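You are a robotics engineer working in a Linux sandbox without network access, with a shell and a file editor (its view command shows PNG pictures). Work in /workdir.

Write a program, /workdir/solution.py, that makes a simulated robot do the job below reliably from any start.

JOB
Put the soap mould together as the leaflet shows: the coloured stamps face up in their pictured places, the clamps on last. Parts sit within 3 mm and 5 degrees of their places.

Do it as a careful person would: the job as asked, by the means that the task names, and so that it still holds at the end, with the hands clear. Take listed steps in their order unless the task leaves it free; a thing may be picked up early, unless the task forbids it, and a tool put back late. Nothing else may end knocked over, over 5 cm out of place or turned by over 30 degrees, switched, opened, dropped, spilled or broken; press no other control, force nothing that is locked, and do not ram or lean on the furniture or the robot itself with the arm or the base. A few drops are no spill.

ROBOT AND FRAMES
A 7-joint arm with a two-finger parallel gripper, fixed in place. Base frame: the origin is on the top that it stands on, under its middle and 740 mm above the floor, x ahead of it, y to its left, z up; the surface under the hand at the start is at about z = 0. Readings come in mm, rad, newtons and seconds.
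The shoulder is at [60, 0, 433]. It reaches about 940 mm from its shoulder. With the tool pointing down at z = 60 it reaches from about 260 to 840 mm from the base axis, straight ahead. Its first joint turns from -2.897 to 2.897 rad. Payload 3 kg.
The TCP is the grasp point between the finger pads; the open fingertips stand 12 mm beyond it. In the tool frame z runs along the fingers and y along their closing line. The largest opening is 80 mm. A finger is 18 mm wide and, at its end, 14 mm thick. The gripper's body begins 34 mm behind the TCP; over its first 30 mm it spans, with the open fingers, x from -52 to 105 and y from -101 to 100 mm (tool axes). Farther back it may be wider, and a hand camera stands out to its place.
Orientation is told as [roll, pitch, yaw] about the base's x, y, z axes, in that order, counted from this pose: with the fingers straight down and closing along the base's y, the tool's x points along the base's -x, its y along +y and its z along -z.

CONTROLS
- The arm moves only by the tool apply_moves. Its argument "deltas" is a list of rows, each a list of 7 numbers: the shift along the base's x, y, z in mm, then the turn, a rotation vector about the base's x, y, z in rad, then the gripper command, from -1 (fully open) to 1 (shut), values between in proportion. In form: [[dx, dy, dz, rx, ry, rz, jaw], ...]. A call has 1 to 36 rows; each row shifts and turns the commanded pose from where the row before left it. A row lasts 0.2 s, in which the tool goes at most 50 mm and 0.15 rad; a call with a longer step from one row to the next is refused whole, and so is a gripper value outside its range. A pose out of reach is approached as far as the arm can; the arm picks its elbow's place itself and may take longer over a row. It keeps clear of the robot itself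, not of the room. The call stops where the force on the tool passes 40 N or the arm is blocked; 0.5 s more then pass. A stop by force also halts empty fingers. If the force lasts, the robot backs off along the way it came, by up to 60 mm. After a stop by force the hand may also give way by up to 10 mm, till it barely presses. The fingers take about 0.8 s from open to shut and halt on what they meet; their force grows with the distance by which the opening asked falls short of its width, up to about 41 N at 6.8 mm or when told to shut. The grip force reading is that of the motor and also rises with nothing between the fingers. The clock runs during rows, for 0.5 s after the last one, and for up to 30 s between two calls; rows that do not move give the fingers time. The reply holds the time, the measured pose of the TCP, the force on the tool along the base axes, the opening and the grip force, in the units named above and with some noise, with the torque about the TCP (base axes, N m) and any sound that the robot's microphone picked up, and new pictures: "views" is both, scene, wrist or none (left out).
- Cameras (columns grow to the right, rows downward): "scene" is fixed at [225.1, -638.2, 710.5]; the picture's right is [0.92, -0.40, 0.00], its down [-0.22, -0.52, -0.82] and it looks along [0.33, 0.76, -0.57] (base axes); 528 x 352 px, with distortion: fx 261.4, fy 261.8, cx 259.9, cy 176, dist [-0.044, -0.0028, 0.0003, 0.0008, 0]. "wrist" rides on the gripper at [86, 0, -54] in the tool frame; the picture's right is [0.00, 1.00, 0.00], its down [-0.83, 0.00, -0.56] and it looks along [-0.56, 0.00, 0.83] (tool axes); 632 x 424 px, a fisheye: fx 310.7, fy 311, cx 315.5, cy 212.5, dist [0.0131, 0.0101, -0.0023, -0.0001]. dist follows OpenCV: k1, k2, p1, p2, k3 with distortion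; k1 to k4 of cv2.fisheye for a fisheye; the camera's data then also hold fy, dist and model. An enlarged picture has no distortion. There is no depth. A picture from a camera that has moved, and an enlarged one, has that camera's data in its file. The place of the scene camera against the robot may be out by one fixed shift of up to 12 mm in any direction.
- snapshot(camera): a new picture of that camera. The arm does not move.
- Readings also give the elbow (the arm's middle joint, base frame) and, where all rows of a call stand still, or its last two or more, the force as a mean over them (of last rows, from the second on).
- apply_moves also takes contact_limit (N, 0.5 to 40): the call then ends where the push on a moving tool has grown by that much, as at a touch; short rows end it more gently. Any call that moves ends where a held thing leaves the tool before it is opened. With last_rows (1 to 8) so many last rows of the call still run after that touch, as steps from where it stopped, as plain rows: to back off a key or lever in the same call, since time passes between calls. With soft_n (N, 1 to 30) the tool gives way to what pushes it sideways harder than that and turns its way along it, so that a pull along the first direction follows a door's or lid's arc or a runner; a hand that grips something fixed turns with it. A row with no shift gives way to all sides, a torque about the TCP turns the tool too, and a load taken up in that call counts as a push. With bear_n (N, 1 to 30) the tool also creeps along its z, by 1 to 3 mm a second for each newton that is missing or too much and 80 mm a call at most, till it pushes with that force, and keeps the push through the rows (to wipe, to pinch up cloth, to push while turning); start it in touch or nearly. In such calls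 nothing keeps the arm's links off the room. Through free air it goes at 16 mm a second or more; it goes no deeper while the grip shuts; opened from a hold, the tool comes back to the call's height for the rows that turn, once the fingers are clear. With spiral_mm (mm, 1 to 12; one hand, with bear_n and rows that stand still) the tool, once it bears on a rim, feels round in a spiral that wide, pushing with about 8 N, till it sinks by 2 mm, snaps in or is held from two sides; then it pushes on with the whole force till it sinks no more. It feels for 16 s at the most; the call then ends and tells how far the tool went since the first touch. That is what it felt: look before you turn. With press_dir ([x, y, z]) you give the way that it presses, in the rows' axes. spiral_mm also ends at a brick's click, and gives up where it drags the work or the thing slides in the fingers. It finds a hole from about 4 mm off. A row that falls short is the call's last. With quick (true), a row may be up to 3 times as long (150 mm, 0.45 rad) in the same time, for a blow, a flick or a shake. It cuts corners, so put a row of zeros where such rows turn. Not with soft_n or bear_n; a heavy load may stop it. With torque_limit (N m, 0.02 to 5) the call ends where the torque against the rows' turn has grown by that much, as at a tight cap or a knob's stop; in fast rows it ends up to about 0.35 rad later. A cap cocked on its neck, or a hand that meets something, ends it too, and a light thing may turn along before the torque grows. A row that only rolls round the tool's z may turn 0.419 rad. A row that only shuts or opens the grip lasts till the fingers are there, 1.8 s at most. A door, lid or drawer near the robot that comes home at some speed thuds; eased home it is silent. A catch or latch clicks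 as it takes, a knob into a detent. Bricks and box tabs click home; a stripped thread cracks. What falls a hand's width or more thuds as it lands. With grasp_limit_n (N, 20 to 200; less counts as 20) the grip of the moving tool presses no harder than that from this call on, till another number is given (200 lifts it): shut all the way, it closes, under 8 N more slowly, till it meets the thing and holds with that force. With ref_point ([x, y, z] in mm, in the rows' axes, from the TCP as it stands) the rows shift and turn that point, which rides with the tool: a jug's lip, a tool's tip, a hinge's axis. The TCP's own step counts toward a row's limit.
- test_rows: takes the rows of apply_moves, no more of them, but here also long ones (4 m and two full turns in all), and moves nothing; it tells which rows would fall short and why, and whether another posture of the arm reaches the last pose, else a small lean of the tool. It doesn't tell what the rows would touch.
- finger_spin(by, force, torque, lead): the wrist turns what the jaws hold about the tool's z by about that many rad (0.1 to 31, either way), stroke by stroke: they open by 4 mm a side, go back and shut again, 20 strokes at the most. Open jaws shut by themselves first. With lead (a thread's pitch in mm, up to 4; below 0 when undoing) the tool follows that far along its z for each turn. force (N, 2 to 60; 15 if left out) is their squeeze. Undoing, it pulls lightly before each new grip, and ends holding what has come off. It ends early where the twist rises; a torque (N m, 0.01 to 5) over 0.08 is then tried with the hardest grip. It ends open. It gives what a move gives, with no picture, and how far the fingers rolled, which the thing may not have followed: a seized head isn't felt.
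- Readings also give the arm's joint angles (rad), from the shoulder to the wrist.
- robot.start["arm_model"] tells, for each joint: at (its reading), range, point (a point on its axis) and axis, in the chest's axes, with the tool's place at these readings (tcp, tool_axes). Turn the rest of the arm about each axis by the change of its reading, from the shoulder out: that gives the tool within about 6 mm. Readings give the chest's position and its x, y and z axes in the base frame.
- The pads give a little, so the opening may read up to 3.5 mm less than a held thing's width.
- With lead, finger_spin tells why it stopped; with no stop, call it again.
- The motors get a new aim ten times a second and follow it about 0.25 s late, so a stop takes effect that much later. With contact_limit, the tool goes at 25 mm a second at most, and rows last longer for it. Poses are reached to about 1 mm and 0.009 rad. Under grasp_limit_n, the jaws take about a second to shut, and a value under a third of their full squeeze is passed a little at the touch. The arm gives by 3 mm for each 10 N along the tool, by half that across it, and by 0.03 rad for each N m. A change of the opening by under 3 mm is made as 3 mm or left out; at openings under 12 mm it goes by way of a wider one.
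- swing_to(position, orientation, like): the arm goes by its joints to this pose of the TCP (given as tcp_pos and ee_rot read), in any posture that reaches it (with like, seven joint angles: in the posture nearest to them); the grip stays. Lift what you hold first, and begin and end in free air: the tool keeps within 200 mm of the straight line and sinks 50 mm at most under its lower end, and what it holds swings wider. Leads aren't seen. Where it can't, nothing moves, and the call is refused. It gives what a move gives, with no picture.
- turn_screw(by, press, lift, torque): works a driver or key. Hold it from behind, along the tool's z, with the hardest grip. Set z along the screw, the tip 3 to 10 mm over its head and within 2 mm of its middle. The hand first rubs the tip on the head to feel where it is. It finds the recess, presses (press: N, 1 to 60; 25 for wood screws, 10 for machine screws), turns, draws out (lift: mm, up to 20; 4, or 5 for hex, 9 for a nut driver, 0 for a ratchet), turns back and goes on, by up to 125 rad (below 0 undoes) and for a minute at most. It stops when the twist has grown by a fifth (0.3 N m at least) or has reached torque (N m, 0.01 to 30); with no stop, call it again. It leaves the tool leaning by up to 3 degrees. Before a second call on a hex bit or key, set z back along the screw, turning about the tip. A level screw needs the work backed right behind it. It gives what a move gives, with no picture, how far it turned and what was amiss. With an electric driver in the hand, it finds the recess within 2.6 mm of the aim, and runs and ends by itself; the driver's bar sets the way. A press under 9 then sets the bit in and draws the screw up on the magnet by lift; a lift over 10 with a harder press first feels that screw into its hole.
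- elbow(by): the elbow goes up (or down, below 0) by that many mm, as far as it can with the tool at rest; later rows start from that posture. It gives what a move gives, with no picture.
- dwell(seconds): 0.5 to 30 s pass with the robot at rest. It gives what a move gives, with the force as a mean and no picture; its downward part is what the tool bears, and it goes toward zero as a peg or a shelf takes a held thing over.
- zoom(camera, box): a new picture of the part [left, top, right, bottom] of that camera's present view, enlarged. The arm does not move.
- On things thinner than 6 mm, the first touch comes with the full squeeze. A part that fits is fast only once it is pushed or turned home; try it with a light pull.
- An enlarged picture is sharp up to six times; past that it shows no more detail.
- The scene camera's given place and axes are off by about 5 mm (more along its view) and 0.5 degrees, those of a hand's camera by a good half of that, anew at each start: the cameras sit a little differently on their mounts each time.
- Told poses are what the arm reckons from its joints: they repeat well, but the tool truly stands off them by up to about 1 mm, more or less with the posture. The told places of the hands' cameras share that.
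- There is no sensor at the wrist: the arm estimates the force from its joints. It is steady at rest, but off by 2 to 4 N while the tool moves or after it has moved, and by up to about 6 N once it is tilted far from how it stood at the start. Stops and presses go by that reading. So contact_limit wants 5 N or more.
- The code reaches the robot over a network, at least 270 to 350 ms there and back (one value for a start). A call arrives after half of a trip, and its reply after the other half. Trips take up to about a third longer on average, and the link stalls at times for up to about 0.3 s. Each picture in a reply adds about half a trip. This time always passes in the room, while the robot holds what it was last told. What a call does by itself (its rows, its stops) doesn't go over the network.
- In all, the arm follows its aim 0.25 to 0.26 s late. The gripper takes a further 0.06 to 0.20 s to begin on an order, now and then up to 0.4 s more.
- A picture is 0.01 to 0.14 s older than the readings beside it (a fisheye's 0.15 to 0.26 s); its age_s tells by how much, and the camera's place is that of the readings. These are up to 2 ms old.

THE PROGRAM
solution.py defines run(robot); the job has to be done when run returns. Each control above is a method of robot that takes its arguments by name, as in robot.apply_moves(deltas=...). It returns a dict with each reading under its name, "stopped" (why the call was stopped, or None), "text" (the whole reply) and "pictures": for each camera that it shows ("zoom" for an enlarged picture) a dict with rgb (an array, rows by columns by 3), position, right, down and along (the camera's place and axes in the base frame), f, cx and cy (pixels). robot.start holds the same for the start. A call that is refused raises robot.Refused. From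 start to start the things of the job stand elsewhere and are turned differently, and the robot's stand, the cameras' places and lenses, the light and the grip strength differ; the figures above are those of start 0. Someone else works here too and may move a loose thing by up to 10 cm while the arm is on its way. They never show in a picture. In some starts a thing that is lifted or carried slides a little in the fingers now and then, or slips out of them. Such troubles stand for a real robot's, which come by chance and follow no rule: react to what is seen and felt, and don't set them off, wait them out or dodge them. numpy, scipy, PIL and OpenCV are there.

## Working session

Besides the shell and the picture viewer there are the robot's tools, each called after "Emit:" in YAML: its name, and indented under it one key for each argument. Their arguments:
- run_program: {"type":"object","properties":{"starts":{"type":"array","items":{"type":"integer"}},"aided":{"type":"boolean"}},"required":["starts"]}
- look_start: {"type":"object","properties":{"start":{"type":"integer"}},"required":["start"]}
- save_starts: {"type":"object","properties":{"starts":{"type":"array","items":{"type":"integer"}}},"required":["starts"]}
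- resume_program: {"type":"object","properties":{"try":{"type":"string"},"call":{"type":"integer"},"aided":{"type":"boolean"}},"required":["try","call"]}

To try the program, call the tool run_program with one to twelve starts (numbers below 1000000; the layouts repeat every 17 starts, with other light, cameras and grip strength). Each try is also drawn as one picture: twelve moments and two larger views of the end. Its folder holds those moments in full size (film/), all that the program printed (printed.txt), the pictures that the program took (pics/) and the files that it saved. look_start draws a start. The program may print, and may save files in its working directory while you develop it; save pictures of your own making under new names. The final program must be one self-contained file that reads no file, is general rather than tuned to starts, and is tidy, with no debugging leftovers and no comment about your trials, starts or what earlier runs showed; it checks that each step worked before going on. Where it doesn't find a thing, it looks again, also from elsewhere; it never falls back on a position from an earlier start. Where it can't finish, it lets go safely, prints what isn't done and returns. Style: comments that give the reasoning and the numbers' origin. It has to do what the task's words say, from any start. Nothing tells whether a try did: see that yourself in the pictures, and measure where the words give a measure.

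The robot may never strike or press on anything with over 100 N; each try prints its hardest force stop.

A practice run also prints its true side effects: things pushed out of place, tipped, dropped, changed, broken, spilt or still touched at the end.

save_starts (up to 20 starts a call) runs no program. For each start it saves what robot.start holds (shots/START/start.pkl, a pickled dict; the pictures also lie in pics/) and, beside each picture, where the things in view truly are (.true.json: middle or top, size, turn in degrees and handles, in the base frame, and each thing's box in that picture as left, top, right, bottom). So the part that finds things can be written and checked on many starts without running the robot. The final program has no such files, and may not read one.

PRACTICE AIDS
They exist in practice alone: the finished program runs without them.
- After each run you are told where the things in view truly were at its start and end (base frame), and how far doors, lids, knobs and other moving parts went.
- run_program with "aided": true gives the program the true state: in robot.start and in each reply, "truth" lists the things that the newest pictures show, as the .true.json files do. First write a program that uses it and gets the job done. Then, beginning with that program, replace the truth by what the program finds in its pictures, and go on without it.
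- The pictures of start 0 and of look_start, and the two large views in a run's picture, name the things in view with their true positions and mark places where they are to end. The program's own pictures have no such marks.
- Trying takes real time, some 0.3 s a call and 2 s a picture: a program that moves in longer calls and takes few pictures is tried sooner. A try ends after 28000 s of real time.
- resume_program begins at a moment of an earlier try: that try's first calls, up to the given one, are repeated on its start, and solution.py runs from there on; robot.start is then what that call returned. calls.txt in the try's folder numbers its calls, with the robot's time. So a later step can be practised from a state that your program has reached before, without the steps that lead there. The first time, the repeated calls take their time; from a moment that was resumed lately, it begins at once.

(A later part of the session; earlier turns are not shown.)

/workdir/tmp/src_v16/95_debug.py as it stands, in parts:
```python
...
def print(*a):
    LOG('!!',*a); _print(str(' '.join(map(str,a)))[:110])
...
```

Emit:
run_program:
  starts: [169,172,174,175,176,177,179,180,182,183,187,207]

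```text
start 169: the program ran to its end; ended at 1224 s after 542 calls; force stops 0; side effects: none; picture: runs/069_start169/film.png
truly, at the start (base frame, mm): pink soap stamp middle [256.0, -15.0, 6.0], turned -97.0 degrees; orange soap stamp middle [165.0, 66.0, 6.0], turned -80.0 degrees; yellow soap stamp middle [455.0, 178.0, 6.0], turned 114.0 degrees; green soap stamp middle [260.0, -182.0, 6.0], turned -95.0 degrees; purple soap stamp middle [474.0, 305.0, 6.0], turned -161.0 degrees; blue soap stamp middle [326.0, 42.0, 6.0], turned -96.0 degrees; dark mould clamp middle [268.0, 614.0, 20.0], turned -81.0 degrees; dark mould clamp middle [315.0, 622.0, 20.0], turned -81.0 degrees; long divider middle [362.0, 629.0, 29.0], turned -81.0 degrees; mould side middle [410.0, 637.0, 33.0], turned -81.0 degrees; mould side middle [457.0, 645.0, 33.0], turned 99.0 degrees; short divider middle [400.0, 15.0, 29.0], turned -90.0 degrees; short divider middle [442.0, 15.0, 29.0], turned -90.0 degrees; mould end middle [484.0, 15.0, 29.0], turned -90.0 degrees; mould end middle [645.0, 13.0, 23.0], turned 50.0 degrees; soap mould base middle [284.0, 300.0, 12.0], turned -90.0 degrees
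truly, at the end (base frame, mm): pink soap stamp middle [326.0, 356.0, 26.0], turned -90.0 degrees; orange soap stamp middle [326.0, 300.0, 26.0], turned 90.0 degrees; yellow soap stamp middle [326.0, 244.0, 26.0], turned -90.0 degrees; green soap stamp middle [250.0, 356.0, 26.0], turned -90.0 degrees; purple soap stamp middle [250.0, 300.0, 26.0], turned -90.0 degrees; blue soap stamp middle [250.0, 244.0, 26.0], turned -90.0 degrees; dark mould clamp middle [287.0, 191.0, 62.0], turned 0.0 degrees; dark mould clamp middle [288.0, 409.0, 62.0], turned 0.0 degrees; long divider middle [287.0, 300.0, 47.0], turned -90.0 degrees; mould side middle [368.0, 300.0, 43.0], turned 90.0 degrees; mould side middle [208.0, 300.0, 43.0], turned -90.0 degrees; short divider middle [287.0, 272.0, 47.0], turned 0.0 degrees; short divider middle [287.0, 328.0, 47.0], turned 0.0 degrees; mould end middle [287.0, 212.0, 47.0], turned 0.0 degrees; mould end middle [287.0, 388.0, 47.0], turned 180.0 degrees; soap mould base middle [284.0, 300.0, 12.0], turned -90.0 degrees
orange stamp: the orange stamp is not under the hand
orange stamp: the orange stamp is not where it was
The mould is together.

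start 172: the program ran to its end; ended at 1233 s after 547 calls; force stops 0; side effects: none; picture: runs/069_start172/film.png
truly, at the start (base frame, mm): pink soap stamp middle [544.0, -110.0, 6.0], turned 136.0 degrees; orange soap stamp middle [213.0, 45.0, 6.0], turned -164.0 degrees; yellow soap stamp middle [251.0, -49.0, 6.0], turned -2.0 degrees; green soap stamp middle [280.0, -192.0, 6.0], turned 48.0 degrees; purple soap stamp middle [259.0, -367.0, 6.0], turned -166.0 degrees; blue soap stamp middle [197.0, -147.0, 6.0], turned -147.0 degrees; dark mould clamp middle [648.0, 232.0, 20.0], turned -144.0 degrees; dark mould clamp middle [676.0, 193.0, 20.0], turned -144.0 degrees; long divider middle [705.0, 155.0, 29.0], turned -144.0 degrees; mould side middle [733.0, 116.0, 33.0], turned -144.0 degrees; mould side middle [762.0, 78.0, 33.0], turned 36.0 degrees; short divider middle [329.0, -237.0, 29.0], turned -135.0 degrees; short divider middle [359.0, -267.0, 29.0], turned -135.0 degrees; mould end middle [398.0, -154.0, 23.0], turned -41.0 degrees; mould end middle [472.0, -436.0, 23.0], turned -31.0 degrees; soap mould base middle [449.0, 46.0, 12.0], turned -135.0 degrees
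truly, at the end (base frame, mm): pink soap stamp middle [517.0, 57.0, 26.0], turned -135.0 degrees; orange soap stamp middle [478.0, 17.0, 26.0], turned -135.0 degrees; yellow soap stamp middle [438.0, -22.0, 26.0], turned -135.0 degrees; green soap stamp middle [464.0, 110.0, 26.0], turned -135.0 degrees; purple soap stamp middle [424.0, 71.0, 26.0], turned -135.0 degrees; blue soap stamp middle [385.0, 32.0, 26.0], turned -135.0 degrees; dark mould clamp middle [373.0, -33.0, 62.0], turned -45.0 degrees; dark mould clamp middle [528.0, 121.0, 62.0], turned -45.0 degrees; long divider middle [450.0, 44.0, 47.0], turned -135.0 degrees; mould side middle [394.0, 100.0, 43.0], turned -135.0 degrees; mould side middle [508.0, -13.0, 43.0], turned 45.0 degrees; short divider middle [470.0, 64.0, 47.0], turned -45.0 degrees; short divider middle [431.0, 24.0, 47.0], turned -45.0 degrees; mould end middle [388.0, -18.0, 47.0], turned -45.0 degrees; mould end middle [513.0, 106.0, 47.0], turned 135.0 degrees; soap mould base middle [449.0, 46.0, 12.0], turned -135.0 degrees
orange stamp: the orange stamp slipped out
The mould is together.

start 174: the program ran to its end; ended at 1213 s after 546 calls; force stops 0; side effects: none; picture: runs/069_start174/film.png
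truly, at the start (base frame, mm): pink soap stamp middle [458.0, 260.0, 6.0], turned 46.0 degrees; orange soap stamp middle [464.0, 468.0, 6.0], turned -120.0 degrees; yellow soap stamp middle [362.0, -15.0, 6.0], turned -82.0 degrees; green soap stamp middle [207.0, 156.0, 6.0], turned -95.0 degrees; purple soap stamp middle [292.0, 157.0, 6.0], turned 55.0 degrees; blue soap stamp middle [199.0, 96.0, 6.0], turned -94.0 degrees; dark mould clamp middle [216.0, 766.0, 14.0], turned 109.0 degrees; dark mould clamp middle [350.0, 690.0, 20.0], turned -87.0 degrees; long divider middle [398.0, 692.0, 29.0], turned -87.0 degrees; mould side middle [446.0, 695.0, 33.0], turned -87.0 degrees; mould side middle [494.0, 697.0, 33.0], turned 93.0 degrees; short divider middle [374.0, 113.0, 29.0], turned -86.0 degrees; short divider middle [416.0, 116.0, 29.0], turned -86.0 degrees; mould end middle [632.0, 33.0, 23.0], turned 95.0 degrees; mould end middle [500.0, 122.0, 29.0], turned -86.0 degrees; soap mould base middle [285.0, 400.0, 12.0], turned -90.0 degrees
truly, at the end (base frame, mm): pink soap stamp middle [326.0, 456.0, 26.0], turned -90.0 degrees; orange soap stamp middle [326.0, 400.0, 26.0], turned -90.0 degrees; yellow soap stamp middle [326.0, 344.0, 26.0], turned -90.0 degrees; green soap stamp middle [250.0, 456.0, 26.0], turned -90.0 degrees; purple soap stamp middle [250.0, 400.0, 26.0], turned -90.0 degrees; blue soap stamp middle [250.0, 344.0, 26.0], turned 90.0 degrees; dark mould clamp middle [288.0, 509.0, 62.0], turned -180.0 degrees; dark mould clamp middle [288.0, 291.0, 62.0], turned 180.0 degrees; long divider middle [288.0, 400.0, 47.0], turned -90.0 degrees; mould side middle [368.0, 400.0, 43.0], turned 90.0 degrees; mould side middle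 [208.0, 400.0, 43.0], turned -90.0 degrees; short divider middle [288.0, 372.0, 47.0], turned 0.0 degrees; short divider middle [288.0, 428.0, 47.0], turned 0.0 degrees; mould end middle [288.0, 488.0, 47.0], turned -180.0 degrees; mould end middle [288.0, 312.0, 47.0], turned 0.0 degrees; soap mould base middle [285.0, 400.0, 12.0], turned -90.0 degrees
The mould is together.

start 175: the program ran to its end; ended at 1212 s after 553 calls; force stops 0; side effects: none; picture: runs/069_start175/film.png
truly, at the start (base frame, mm): pink soap stamp middle [265.0, -424.0, 6.0], turned 17.0 degrees; orange soap stamp middle [238.0, -209.0, 6.0], turned 148.0 degrees; yellow soap stamp middle [173.0, -264.0, 6.0], turned -128.0 degrees; green soap stamp middle [19.0, -277.0, 6.0], turned -66.0 degrees; purple soap stamp middle [199.0, -74.0, 6.0], turned -129.0 degrees; blue soap stamp middle [158.0, -132.0, 6.0], turned -112.0 degrees; dark mould clamp middle [467.0, 374.0, 14.0], turned 94.0 degrees; dark mould clamp middle [527.0, -164.0, 14.0], turned -118.0 degrees; long divider middle [666.0, 191.0, 29.0], turned -108.0 degrees; mould side middle [712.0, 176.0, 33.0], turned -108.0 degrees; mould side middle [757.0, 162.0, 33.0], turned 72.0 degrees; short divider middle [294.0, -272.0, 29.0], turned -135.0 degrees; short divider middle [323.0, -302.0, 29.0], turned -135.0 degrees; mould end middle [353.0, -332.0, 29.0], turned -135.0 degrees; mould end middle [465.0, -466.0, 23.0], turned -155.0 degrees; slotted rest middle [338.0, -317.0, 10.0], turned -135.0 degrees
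truly, at the end (base frame, mm): pink soap stamp middle [482.0, 22.0, 26.0], turned 45.0 degrees; orange soap stamp middle [442.0, -18.0, 26.0], turned -135.0 degrees; yellow soap stamp middle [403.0, -58.0, 26.0], turned -135.0 degrees; green soap stamp middle [428.0, 75.0, 26.0], turned -135.0 degrees; purple soap stamp middle [388.0, 36.0, 26.0], turned -135.0 degrees; blue soap stamp middle [349.0, -4.0, 26.0], turned 45.0 degrees; dark mould clamp middle [492.0, 85.0, 62.0], turned 135.0 degrees; dark mould clamp middle [338.0, -68.0, 62.0], turned -45.0 degrees; long divider middle [415.0, 9.0, 47.0], turned -135.0 degrees; mould side middle [359.0, 65.0, 43.0], turned -135.0 degrees; mould side middle [472.0, -48.0, 43.0], turned 45.0 degrees; short divider middle [395.0, -11.0, 47.0], turned -45.0 degrees; short divider middle [435.0, 29.0, 47.0], turned -45.0 degrees; mould end middle [353.0, -53.0, 47.0], turned -45.0 degrees; mould end middle [477.0, 71.0, 47.0], turned 135.0 degrees; soap mould base middle [413.0, 11.0, 12.0], turned -135.0 degrees
blue stamp: the blue stamp is not under the hand
The mould is together.

start 176: the program ran to its end; ended at 1498 s after 686 calls; force stops 0; side effects: none; picture: runs/069_start176/film.png
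truly, at the start (base frame, mm): pink soap stamp middle [586.0, 86.0, 6.0], turned -14.0 degrees; orange soap stamp middle [204.0, 147.0, 6.0], turned -80.0 degrees; yellow soap stamp middle [240.0, 28.0, 6.0], turned 83.0 degrees; green soap stamp middle [263.0, -116.0, 6.0], turned 132.0 degrees; purple soap stamp middle [255.0, 89.0, 6.0], turned -86.0 degrees; blue soap stamp middle [386.0, 205.0, 6.0], turned -23.0 degrees; dark mould clamp middle [73.0, 585.0, 14.0], turned -31.0 degrees; dark mould clamp middle [445.0, 610.0, 14.0], turned 101.0 degrees; long divider middle [266.0, 656.0, 29.0], turned -74.0 degrees; mould side middle [312.0, 669.0, 33.0], turned -74.0 degrees; mould side middle [358.0, 682.0, 33.0], turned 106.0 degrees; short divider middle [352.0, 61.0, 29.0], turned -92.0 degrees; short divider middle [394.0, 59.0, 29.0], turned -92.0 degrees; mould end middle [450.0, 272.0, 23.0], turned 94.0 degrees; mould end middle [478.0, 56.0, 29.0], turned -92.0 degrees; slotted rest middle [415.0, 59.0, 10.0], turned -92.0 degrees
truly, at the end (base frame, mm): pink soap stamp middle [276.0, 406.0, 26.0], turned -90.0 degrees; orange soap stamp middle [276.0, 350.0, 26.0], turned -90.0 degrees; yellow soap stamp middle [276.0, 294.0, 26.0], turned -90.0 degrees; green soap stamp middle [200.0, 406.0, 26.0], turned -90.0 degrees; purple soap stamp middle [200.0, 350.0, 26.0], turned -90.0 degrees; blue soap stamp middle [200.0, 294.0, 26.0], turned 90.0 degrees; dark mould clamp middle [238.0, 459.0, 62.0], turned 0.0 degrees; dark mould clamp middle [237.0, 241.0, 62.0], turned 0.0 degrees; long divider middle [238.0, 350.0, 47.0], turned -90.0 degrees; mould side middle [158.0, 350.0, 43.0], turned -90.0 degrees; mould side middle [318.0, 350.0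, 43.0], turned 90.0 degrees; short divider middle [238.0, 322.0, 47.0], turned 0.0 degrees; short divider middle [238.0, 378.0, 47.0], turned 0.0 degrees; mould end middle [237.0, 262.0, 47.0], turned 0.0 degrees; mould end middle [238.0, 438.0, 47.0], turned 180.0 degrees; soap mould base middle [234.0, 350.0, 12.0], turned -90.0 degrees
pink stamp: the pink stamp slipped out
orange stamp: the orange stamp slipped out
yellow stamp: the yellow stamp slipped out
yellow stamp: the yellow stamp is not under the hand
yellow stamp: the yellow stamp is not where it was
The mould is together.

start 177: the program ran to its end; ended at 1505 s after 687 calls; force stops 0; side effects: none; picture: runs/069_start177/film.png
truly, at the start (base frame, mm): pink soap stamp middle [479.0, -84.0, 6.0], turned -18.0 degrees; orange soap stamp middle [212.0, -21.0, 6.0], turned -129.0 degrees; yellow soap stamp middle [68.0, -163.0, 6.0], turned -56.0 degrees; green soap stamp middle [230.0, -346.0, 6.0], turned -6.0 degrees; purple soap stamp middle [558.0, -51.0, 6.0], turned 59.0 degrees; blue soap stamp middle [181.0, -71.0, 6.0], turned -134.0 degrees; dark mould clamp middle [440.0, 329.0, 14.0], turned 57.0 degrees; dark mould clamp middle [654.0, 281.0, 20.0], turned -150.0 degrees; long divider middle [678.0, 239.0, 29.0], turned -150.0 degrees; mould side middle [702.0, 198.0, 33.0], turned -150.0 degrees; mould side middle [725.0, 156.0, 33.0], turned 30.0 degrees; short divider middle [307.0, -169.0, 29.0], turned -132.0 degrees; short divider middle [338.0, -197.0, 29.0], turned -132.0 degrees; mould end middle [369.0, -226.0, 29.0], turned -132.0 degrees; mould end middle [481.0, -351.0, 23.0], turned -14.0 degrees; soap mould base middle [413.0, 82.0,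 12.0], turned -135.0 degrees
truly, at the end (base frame, mm): pink soap stamp middle [482.0, 92.0, 26.0], turned 45.0 degrees; orange soap stamp middle [442.0, 53.0, 26.0], turned -135.0 degrees; yellow soap stamp middle [403.0, 13.0, 26.0], turned -135.0 degrees; green soap stamp middle [428.0, 146.0, 26.0], turned -135.0 degrees; purple soap stamp middle [388.0, 106.0, 26.0], turned -135.0 degrees; blue soap stamp middle [349.0, 67.0, 26.0], turned 45.0 degrees; dark mould clamp middle [492.0, 156.0, 62.0], turned 135.0 degrees; dark mould clamp middle [338.0, 2.0, 62.0], turned -45.0 degrees; long divider middle [415.0, 79.0, 47.0], turned 45.0 degrees; mould side middle [359.0, 136.0, 43.0], turned -135.0 degrees; mould side middle [472.0, 23.0, 43.0], turned 45.0 degrees; short divider middle [435.0, 99.0, 47.0], turned -45.0 degrees; short divider middle [395.0, 60.0, 47.0], turned -45.0 degrees; mould end middle [477.0, 142.0, 47.0], turned 135.0 degrees; mould end middle [353.0, 17.0, 47.0], turned -45.0 degrees; soap mould base middle [413.0, 82.0, 12.0], turned -135.0 degrees
pink stamp: the pink stamp is not under the hand
pink stamp: the pink stamp is not where it was
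pink stamp: the pink stamp slipped out
orange stamp: the orange stamp slipped out
orange stamp: the orange stamp slipped out
end: the end slipped out
clamp: the clamp slipped out
The mould is together.

start 179: the program ran to its end; ended at 1392 s after 618 calls; force stops 0; side effects: none; picture: runs/069_start179/film.png
truly, at the start (base frame, mm): pink soap stamp middle [238.0, -127.0, 6.0], turned -153.0 degrees; orange soap stamp middle [263.0, 12.0, 6.0], turned -167.0 degrees; yellow soap stamp middle [527.0, -283.0, 6.0], turned -101.0 degrees; green soap stamp middle [188.0, -187.0, 6.0], turned -82.0 degrees; purple soap stamp middle [350.0, -39.0, 6.0], turned -132.0 degrees; blue soap stamp middle [492.0, -161.0, 6.0], turned 37.0 degrees; dark mould clamp middle [588.0, 461.0, 14.0], turned -137.0 degrees; dark mould clamp middle [689.0, 270.0, 20.0], turned -110.0 degrees; long divider middle [734.0, 254.0, 29.0], turned -110.0 degrees; mould side middle [779.0, 237.0, 33.0], turned -110.0 degrees; mould side middle [824.0, 221.0, 33.0], turned 70.0 degrees; short divider middle [329.0, -166.0, 29.0], turned -135.0 degrees; short divider middle [359.0, -196.0, 29.0], turned -135.0 degrees; mould end middle [584.0, 2.0, 23.0], turned 68.0 degrees; mould end middle [418.0, -255.0, 29.0], turned -135.0 degrees; slotted rest middle [373.0, -211.0, 10.0], turned -135.0 degrees
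truly, at the end (base frame, mm): pink soap stamp middle [517.0, 127.0, 26.0], turned 45.0 degrees; orange soap stamp middle [478.0, 88.0, 26.0], turned -135.0 degrees; yellow soap stamp middle [438.0, 49.0, 26.0], turned -135.0 degrees; green soap stamp middle [464.0, 181.0, 26.0], turned -135.0 degrees; purple soap stamp middle [424.0, 141.0, 26.0], turned -135.0 degrees; blue soap stamp middle [385.0, 102.0, 26.0], turned 45.0 degrees; dark mould clamp middle [528.0, 192.0, 62.0], turned -45.0 degrees; dark mould clamp middle [374.0, 38.0, 62.0], turned -45.0 degrees; long divider middle [451.0, 115.0, 47.0], turned -135.0 degrees; mould side middle [394.0, 171.0, 43.0], turned -135.0 degrees; mould side middle [508.0, 59.0, 43.0], turned 45.0 degrees; short divider middle [431.0, 95.0, 47.0], turned -45.0 degrees; short divider middle [471.0, 135.0, 47.0], turned -45.0 degrees; mould end middle [389.0, 52.0, 47.0], turned -45.0 degrees; mould end middle [513.0, 177.0, 47.0], turned 135.0 degrees; soap mould base middle [448.0, 117.0, 12.0], turned -135.0 degrees
pink stamp: the pink stamp is not under the hand
pink stamp: the pink stamp is not where it was
side: the side is not where it was
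The mould is together.

start 180: the program ran to its end; ended at 1207 s after 536 calls; force stops 0; side effects: none; picture: runs/069_start180/film.png
truly, at the start (base frame, mm): pink soap stamp middle [320.0, -188.0, 6.0], turned -108.0 degrees; orange soap stamp middle [198.0, -108.0, 6.0], turned -82.0 degrees; yellow soap stamp middle [500.0, -347.0, 6.0], turned 164.0 degrees; green soap stamp middle [110.0, -261.0, 6.0], turned -54.0 degrees; purple soap stamp middle [440.0, 223.0, 6.0], turned 76.0 degrees; blue soap stamp middle [213.0, -222.0, 6.0], turned -86.0 degrees; dark mould clamp middle [123.0, 445.0, 14.0], turned -87.0 degrees; dark mould clamp middle [509.0, 267.0, 14.0], turned 95.0 degrees; long divider middle [353.0, 441.0, 29.0], turned -84.0 degrees; mould side middle [401.0, 446.0, 33.0], turned -84.0 degrees; mould side middle [448.0, 452.0, 33.0], turned 96.0 degrees; short divider middle [406.0, -182.0, 29.0], turned -90.0 degrees; short divider middle [448.0, -182.0, 29.0], turned -90.0 degrees; mould end middle [314.0, -399.0, 23.0], turned 143.0 degrees; mould end middle [472.0, 18.0, 23.0], turned -62.0 degrees; slotted rest middle [353.0, 441.0, 10.0], turned -84.0 degrees
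truly, at the end (base frame, mm): pink soap stamp middle [326.0, 156.0, 26.0], turned -90.0 degrees; orange soap stamp middle [326.0, 100.0, 26.0], turned -90.0 degrees; yellow soap stamp middle [325.0, 44.0, 26.0], turned -90.0 degrees; green soap stamp middle [250.0, 156.0, 26.0], turned -90.0 degrees; purple soap stamp middle [250.0, 100.0, 26.0], turned -90.0 degrees; blue soap stamp middle [250.0, 44.0, 26.0], turned -90.0 degrees; dark mould clamp middle [288.0, 209.0, 62.0], turned 0.0 degrees; dark mould clamp middle [287.0, -9.0, 62.0], turned 180.0 degrees; long divider middle [287.0, 100.0, 47.0], turned -90.0 degrees; mould side middle [208.0, 100.0, 43.0], turned -90.0 degrees; mould side middle [368.0, 100.0, 43.0], turned 90.0 degrees; short divider middle [287.0, 72.0, 47.0], turned 180.0 degrees; short divider middle [287.0, 128.0, 47.0], turned 180.0 degrees; mould end middle [287.0, 12.0, 47.0], turned 0.0 degrees; mould end middle [287.0, 188.0, 47.0], turned 180.0 degrees; soap mould base middle [284.0, 100.0, 12.0], turned -90.0 degrees
orange stamp: the orange stamp slipped out
short divider: the short divider slipped out
The mould is together.

start 182: the program ran to its end; ended at 1157 s after 519 calls; force stops 0; side effects: none; picture: runs/069_start182/film.png
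truly, at the start (base frame, mm): pink soap stamp middle [324.0, -33.0, 6.0], turned 42.0 degrees; orange soap stamp middle [168.0, -215.0, 6.0], turned -57.0 degrees; yellow soap stamp middle [433.0, -421.0, 6.0], turned 117.0 degrees; green soap stamp middle [310.0, -368.0, 6.0], turned 12.0 degrees; purple soap stamp middle [571.0, -81.0, 6.0], turned -63.0 degrees; blue soap stamp middle [228.0, 49.0, 6.0], turned -135.0 degrees; dark mould clamp middle [747.0, 401.0, 20.0], turned 43.0 degrees; dark mould clamp middle [739.0, 329.0, 20.0], turned -138.0 degrees; long divider middle [772.0, 293.0, 29.0], turned -138.0 degrees; mould side middle [804.0, 258.0, 33.0], turned -138.0 degrees; mould side middle [836.0, 222.0, 33.0], turned 42.0 degrees; short divider middle [376.0, -184.0, 29.0], turned -147.0 degrees; short divider middle [398.0, -219.0, 29.0], turned -147.0 degrees; mould end middle [421.0, -254.0, 29.0], turned -147.0 degrees; mould end middle [444.0, -290.0, 29.0], turned -147.0 degrees; slotted rest middle [410.0, -237.0, 10.0], turned -147.0 degrees
truly, at the end (base frame, mm): pink soap stamp middle [552.0, 92.0, 26.0], turned 45.0 degrees; orange soap stamp middle [513.0, 52.0, 26.0], turned -135.0 degrees; yellow soap stamp middle [473.0, 13.0, 26.0], turned -135.0 degrees; green soap stamp middle [499.0, 146.0, 26.0], turned -135.0 degrees; purple soap stamp middle [459.0, 106.0, 26.0], turned -135.0 degrees; blue soap stamp middle [419.0, 66.0, 26.0], turned -135.0 degrees; dark mould clamp middle [563.0, 156.0, 62.0], turned 135.0 degrees; dark mould clamp middle [409.0, 2.0, 62.0], turned 135.0 degrees; long divider middle [486.0, 79.0, 47.0], turned -135.0 degrees; mould side middle [429.0, 136.0, 43.0], turned -135.0 degrees; mould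 side middle [543.0, 23.0, 43.0], turned 45.0 degrees; short divider middle [506.0, 99.0, 47.0], turned 135.0 degrees; short divider middle [466.0, 60.0, 47.0], turned 135.0 degrees; mould end middle [424.0, 17.0, 47.0], turned -45.0 degrees; mould end middle [548.0, 142.0, 47.0], turned 135.0 degrees; soap mould base middle [484.0, 82.0, 12.0], turned -135.0 degrees
The mould is together.

start 183: the program ran to its end; ended at 1454 s after 643 calls; force stops 0; side effects: none; picture: runs/069_start183/film.png
truly, at the start (base frame, mm): pink soap stamp middle [261.0, -51.0, 6.0], turned 9.0 degrees; orange soap stamp middle [358.0, -139.0, 6.0], turned -129.0 degrees; yellow soap stamp middle [495.0, -344.0, 6.0], turned 38.0 degrees; green soap stamp middle [97.0, -300.0, 6.0], turned 79.0 degrees; purple soap stamp middle [388.0, -334.0, 6.0], turned -55.0 degrees; blue soap stamp middle [113.0, -197.0, 6.0], turned 14.0 degrees; dark mould clamp middle [696.0, 100.0, 14.0], turned -65.0 degrees; dark mould clamp middle [750.0, -337.0, 14.0], turned -170.0 degrees; long divider middle [903.0, -147.0, 29.0], turned 165.0 degrees; mould side middle [890.0, -194.0, 33.0], turned 165.0 degrees; mould side middle [877.0, -240.0, 33.0], turned -15.0 degrees; short divider middle [252.0, -243.0, 29.0], turned 178.0 degrees; short divider middle [250.0, -285.0, 29.0], turned 178.0 degrees; mould end middle [249.0, -327.0, 29.0], turned 178.0 degrees; mould end middle [208.0, -494.0, 23.0], turned -137.0 degrees; soap mould base middle [550.0, -135.0, 12.0], turned 180.0 degrees
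truly, at the end (base frame, mm): pink soap stamp middle [606.0, -176.0, 26.0], turned 180.0 degrees; orange soap stamp middle [550.0, -177.0, 26.0], turned 0.0 degrees; yellow soap stamp middle [494.0, -176.0, 26.0], turned -180.0 degrees; green soap stamp middle [606.0, -101.0, 26.0], turned 180.0 degrees; purple soap stamp middle [550.0, -100.0, 26.0], turned -180.0 degrees; blue soap stamp middle [494.0, -100.0, 26.0], turned 0.0 degrees; dark mould clamp middle [658.0, -138.0, 62.0], turned 90.0 degrees; dark mould clamp middle [440.0, -138.0, 62.0], turned 90.0 degrees; long divider middle [549.0, -137.0, 47.0], turned 180.0 degrees; mould side middle [550.0, -58.0, 43.0], turned -180.0 degrees; mould side middle [550.0, -218.0, 43.0], turned 0.0 degrees; short divider middle [522.0, -138.0, 47.0], turned -90.0 degrees; short divider middle [578.0, -138.0, 47.0], turned -90.0 degrees; mould end middle [462.0, -138.0, 47.0], turned -90.0 degrees; mould end middle [638.0, -138.0, 47.0], turned 90.0 degrees; soap mould base middle [550.0, -135.0, 12.0], turned 180.0 degrees
short divider: the short divider slipped out
The mould is together.

start 187: the program ran to its end; ended at 1392 s after 621 calls; force stops 0; side effects: none; picture: runs/069_start187/film.png
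truly, at the start (base frame, mm): pink soap stamp middle [484.0, 113.0, 6.0], turned 141.0 degrees; orange soap stamp middle [264.0, 9.0, 6.0], turned 97.0 degrees; yellow soap stamp middle [331.0, -27.0, 6.0], turned -4.0 degrees; green soap stamp middle [196.0, -200.0, 6.0], turned -67.0 degrees; purple soap stamp middle [671.0, -72.0, 6.0], turned 134.0 degrees; blue soap stamp middle [378.0, -266.0, 6.0], turned -57.0 degrees; dark mould clamp middle [183.0, 459.0, 14.0], turned 78.0 degrees; dark mould clamp middle [526.0, 484.0, 14.0], turned 86.0 degrees; long divider middle [372.0, 534.0, 29.0], turned -82.0 degrees; mould side middle [419.0, 540.0, 33.0], turned -82.0 degrees; mould side middle [467.0, 547.0, 33.0], turned 98.0 degrees; short divider middle [395.0, -93.0, 29.0], turned -101.0 degrees; short divider middle [436.0, -100.0, 29.0], turned -101.0 degrees; mould end middle [478.0, -108.0, 29.0], turned -101.0 degrees; mould end middle [519.0, -116.0, 29.0], turned -101.0 degrees; leaflet middle [653.0, 230.0, 133.0], turned -90.0 degrees
truly, at the end (base frame, mm): pink soap stamp middle [326.0, 256.0, 26.0], turned -90.0 degrees; orange soap stamp middle [326.0, 200.0, 26.0], turned 90.0 degrees; yellow soap stamp middle [326.0, 144.0, 26.0], turned -90.0 degrees; green soap stamp middle [250.0, 256.0, 26.0], turned -90.0 degrees; purple soap stamp middle [250.0, 200.0, 26.0], turned -90.0 degrees; blue soap stamp middle [250.0, 144.0, 26.0], turned 90.0 degrees; dark mould clamp middle [288.0, 309.0, 62.0], turned 0.0 degrees; dark mould clamp middle [287.0, 91.0, 62.0], turned 180.0 degrees; long divider middle [287.0, 199.0, 47.0], turned -90.0 degrees; mould side middle [208.0, 200.0, 43.0], turned -90.0 degrees; mould side middle [368.0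, 200.0, 43.0], turned 90.0 degrees; short divider middle [287.0, 172.0, 47.0], turned -180.0 degrees; short divider middle [287.0, 228.0, 47.0], turned 0.0 degrees; mould end middle [287.0, 112.0, 47.0], turned 0.0 degrees; mould end middle [287.0, 288.0, 47.0], turned -180.0 degrees; soap mould base middle [284.0, 200.0, 12.0], turned -90.0 degrees
pink stamp: the pink stamp is not under the hand
pink stamp: the pink stamp is not where it was
The mould is together.

start 207: the program ran to its end; ended at 1856 s after 787 calls; force stops 0; side effects: none; picture: runs/069_start207/film.png
truly, at the start (base frame, mm): pink soap stamp middle [257.0, -184.0, 6.0], turned -4.0 degrees; orange soap stamp middle [175.0, 43.0, 6.0], turned 176.0 degrees; yellow soap stamp middle [177.0, -99.0, 6.0], turned 85.0 degrees; green soap stamp middle [371.0, -175.0, 6.0], turned -42.0 degrees; purple soap stamp middle [581.0, 15.0, 6.0], turned 99.0 degrees; blue soap stamp middle [270.0, -64.0, 6.0], turned -78.0 degrees; dark mould clamp middle [-6.0, 369.0, 14.0], turned -1.0 degrees; dark mould clamp middle [248.0, 567.0, 20.0], turned -90.0 degrees; long divider middle [296.0, 567.0, 29.0], turned -90.0 degrees; mould side middle [344.0, 566.0, 33.0], turned -90.0 degrees; mould side middle [392.0, 566.0, 33.0], turned 90.0 degrees; short divider middle [350.0, -35.0, 29.0], turned -90.0 degrees; short divider middle [392.0, -35.0, 29.0], turned -90.0 degrees; mould end middle [454.0, 236.0, 23.0], turned -69.0 degrees; mould end middle [549.0, -125.0, 6.0], turned -2.0 degrees; leaflet middle [605.0, 326.0, 133.0], turned -90.0 degrees
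truly, at the end (base frame, mm): pink soap stamp middle [313.0, 301.0, 26.0], turned 87.0 degrees; orange soap stamp middle [311.0, 245.0, 26.0], turned -93.0 degrees; yellow soap stamp middle [308.0, 189.0, 26.0], turned -92.0 degrees; green soap stamp middle [237.0, 305.0, 26.0], turned -93.0 degrees; purple soap stamp middle [235.0, 249.0, 26.0], turned -92.0 degrees; blue soap stamp middle [232.0, 193.0, 26.0], turned -92.0 degrees; dark mould clamp middle [278.0, 356.0, 62.0], turned -2.0 degrees; dark mould clamp middle [268.0, 138.0, 62.0], turned -3.0 degrees; long divider middle [273.0, 247.0, 47.0], turned -93.0 degrees; mould side middle [193.0, 251.0, 43.0], turned -93.0 degrees; mould side middle [353.0, 244.0, 43.0], turned 87.0 degrees; short divider middle [271.0, 219.0, 47.0], turned -3.0 degrees; short divider middle [274.0, 275.0, 47.0], turned -3.0 degrees; mould end middle [268.0, 159.0, 47.0], turned 177.0 degrees; mould end middle [276.0, 335.0, 47.0], turned -3.0 degrees; soap mould base middle [269.0, 247.0, 12.0], turned -93.0 degrees
purple stamp: the purple stamp slipped out
purple stamp: the purple stamp slipped out
end: the end slipped out
end: the end slipped out
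The mould is together.
```

```bash
cd /workdir; cmp solution.py tmp/solution_v16.py && cmp solution.py runs/069_start207/solution.py && echo unchanged; python3 - <<'E'
import glob,cv2,numpy as np,re
ims=[]
for s in (172,176,177,180,183,207):
    fs=sorted(glob.glob(f'/workdir/runs/069_start{s}/pics/*wrist*.png'),key=lambda f:int(re.findall(r'(\d+)_',f.split('/')[-1])[0]))
    print(s,len(fs),fs[-1].split('/')[-1])
    im=cv2.imread(fs[-1])[0:330,140:490]; im=(255*(im/255.)**.55).astype(np.uint8); im=cv2.resize(im,None,fx=1.6,fy=1.6,interpolation=cv2.INTER_CUBIC)
    cv2.putText(im,str(s),(5,22),0,.8,(0,0,0),2); ims.append(im)
cv2.imwrite('/workdir/tmp/end.png',np.vstack([np.hstack(ims[:3]),np.hstack(ims[3:])]))
E
```

```text
unchanged
172 159 601_wrist.png
176 190 746_wrist.png
177 192 746_wrist.png
180 158 590_wrist.png
183 174 699_wrist.png
207 213 850_wrist.png
```

View /workdir/tmp/end.png

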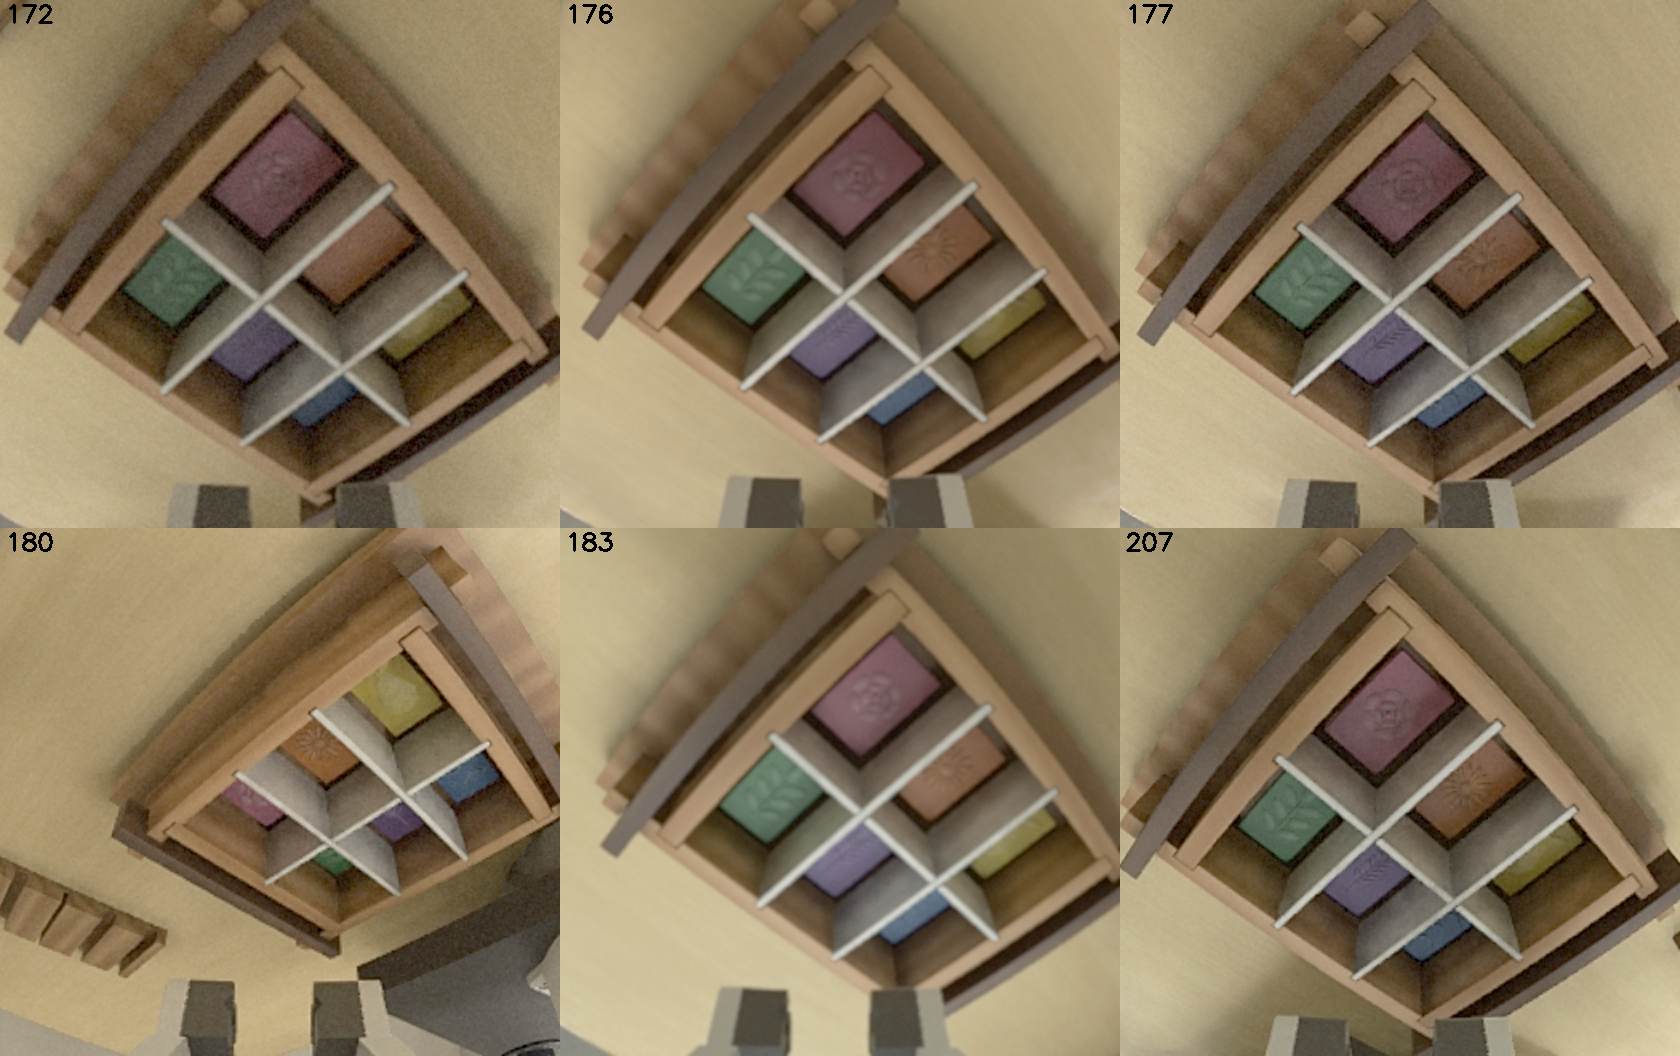

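```bash
cd /workdir && python3 - <<'E'
import glob,cv2,numpy as np,re
ims=[]
num=lambda f:int(re.findall(r'(\d+)_',f.split('/')[-1])[0])
for s in (169,172,174,175,176,177,179,180,182,183,187,207):
    P=f'/workdir/runs/069_start{s}/pics/'
    last=max(map(num,glob.glob(P+'*zoom*.png')))
    fs=[f for f in sorted(glob.glob(P+'*wrist*.png'),key=num) if num(f)>last][:9]
    def colour(f):
        h=cv2.cvtColor(cv2.GaussianBlur(cv2.imread(f),(0,0),1.5),cv2.COLOR_BGR2HSV)[20:300,170:460]
        return min(((h[...,0]>a)&(h[...,0]<b)&(h[...,1]>70)).sum() for a,b in ((50,85),(92,115),(120,145),(155,176)))
    # the two looks at the whole mould follow the last stamp's five pictures
    f=max(fs[5:7],key=colour)
    im=cv2.resize(cv2.imread(f)[35:275,195:435],None,fx=1.75,fy=1.75,interpolation=cv2.INTER_CUBIC); im=(255*(im/255.)**.75).astype(np.uint8)
    cv2.putText(im,str(s),(5,22),0,.8,(0,0,0),2); ims.append(im)
cv2.imwrite('/workdir/tmp/end2.png',np.vstack([np.hstack(ims[i:i+4]) for i in (0,4,8)]))
E
```

```text
(no output)
```

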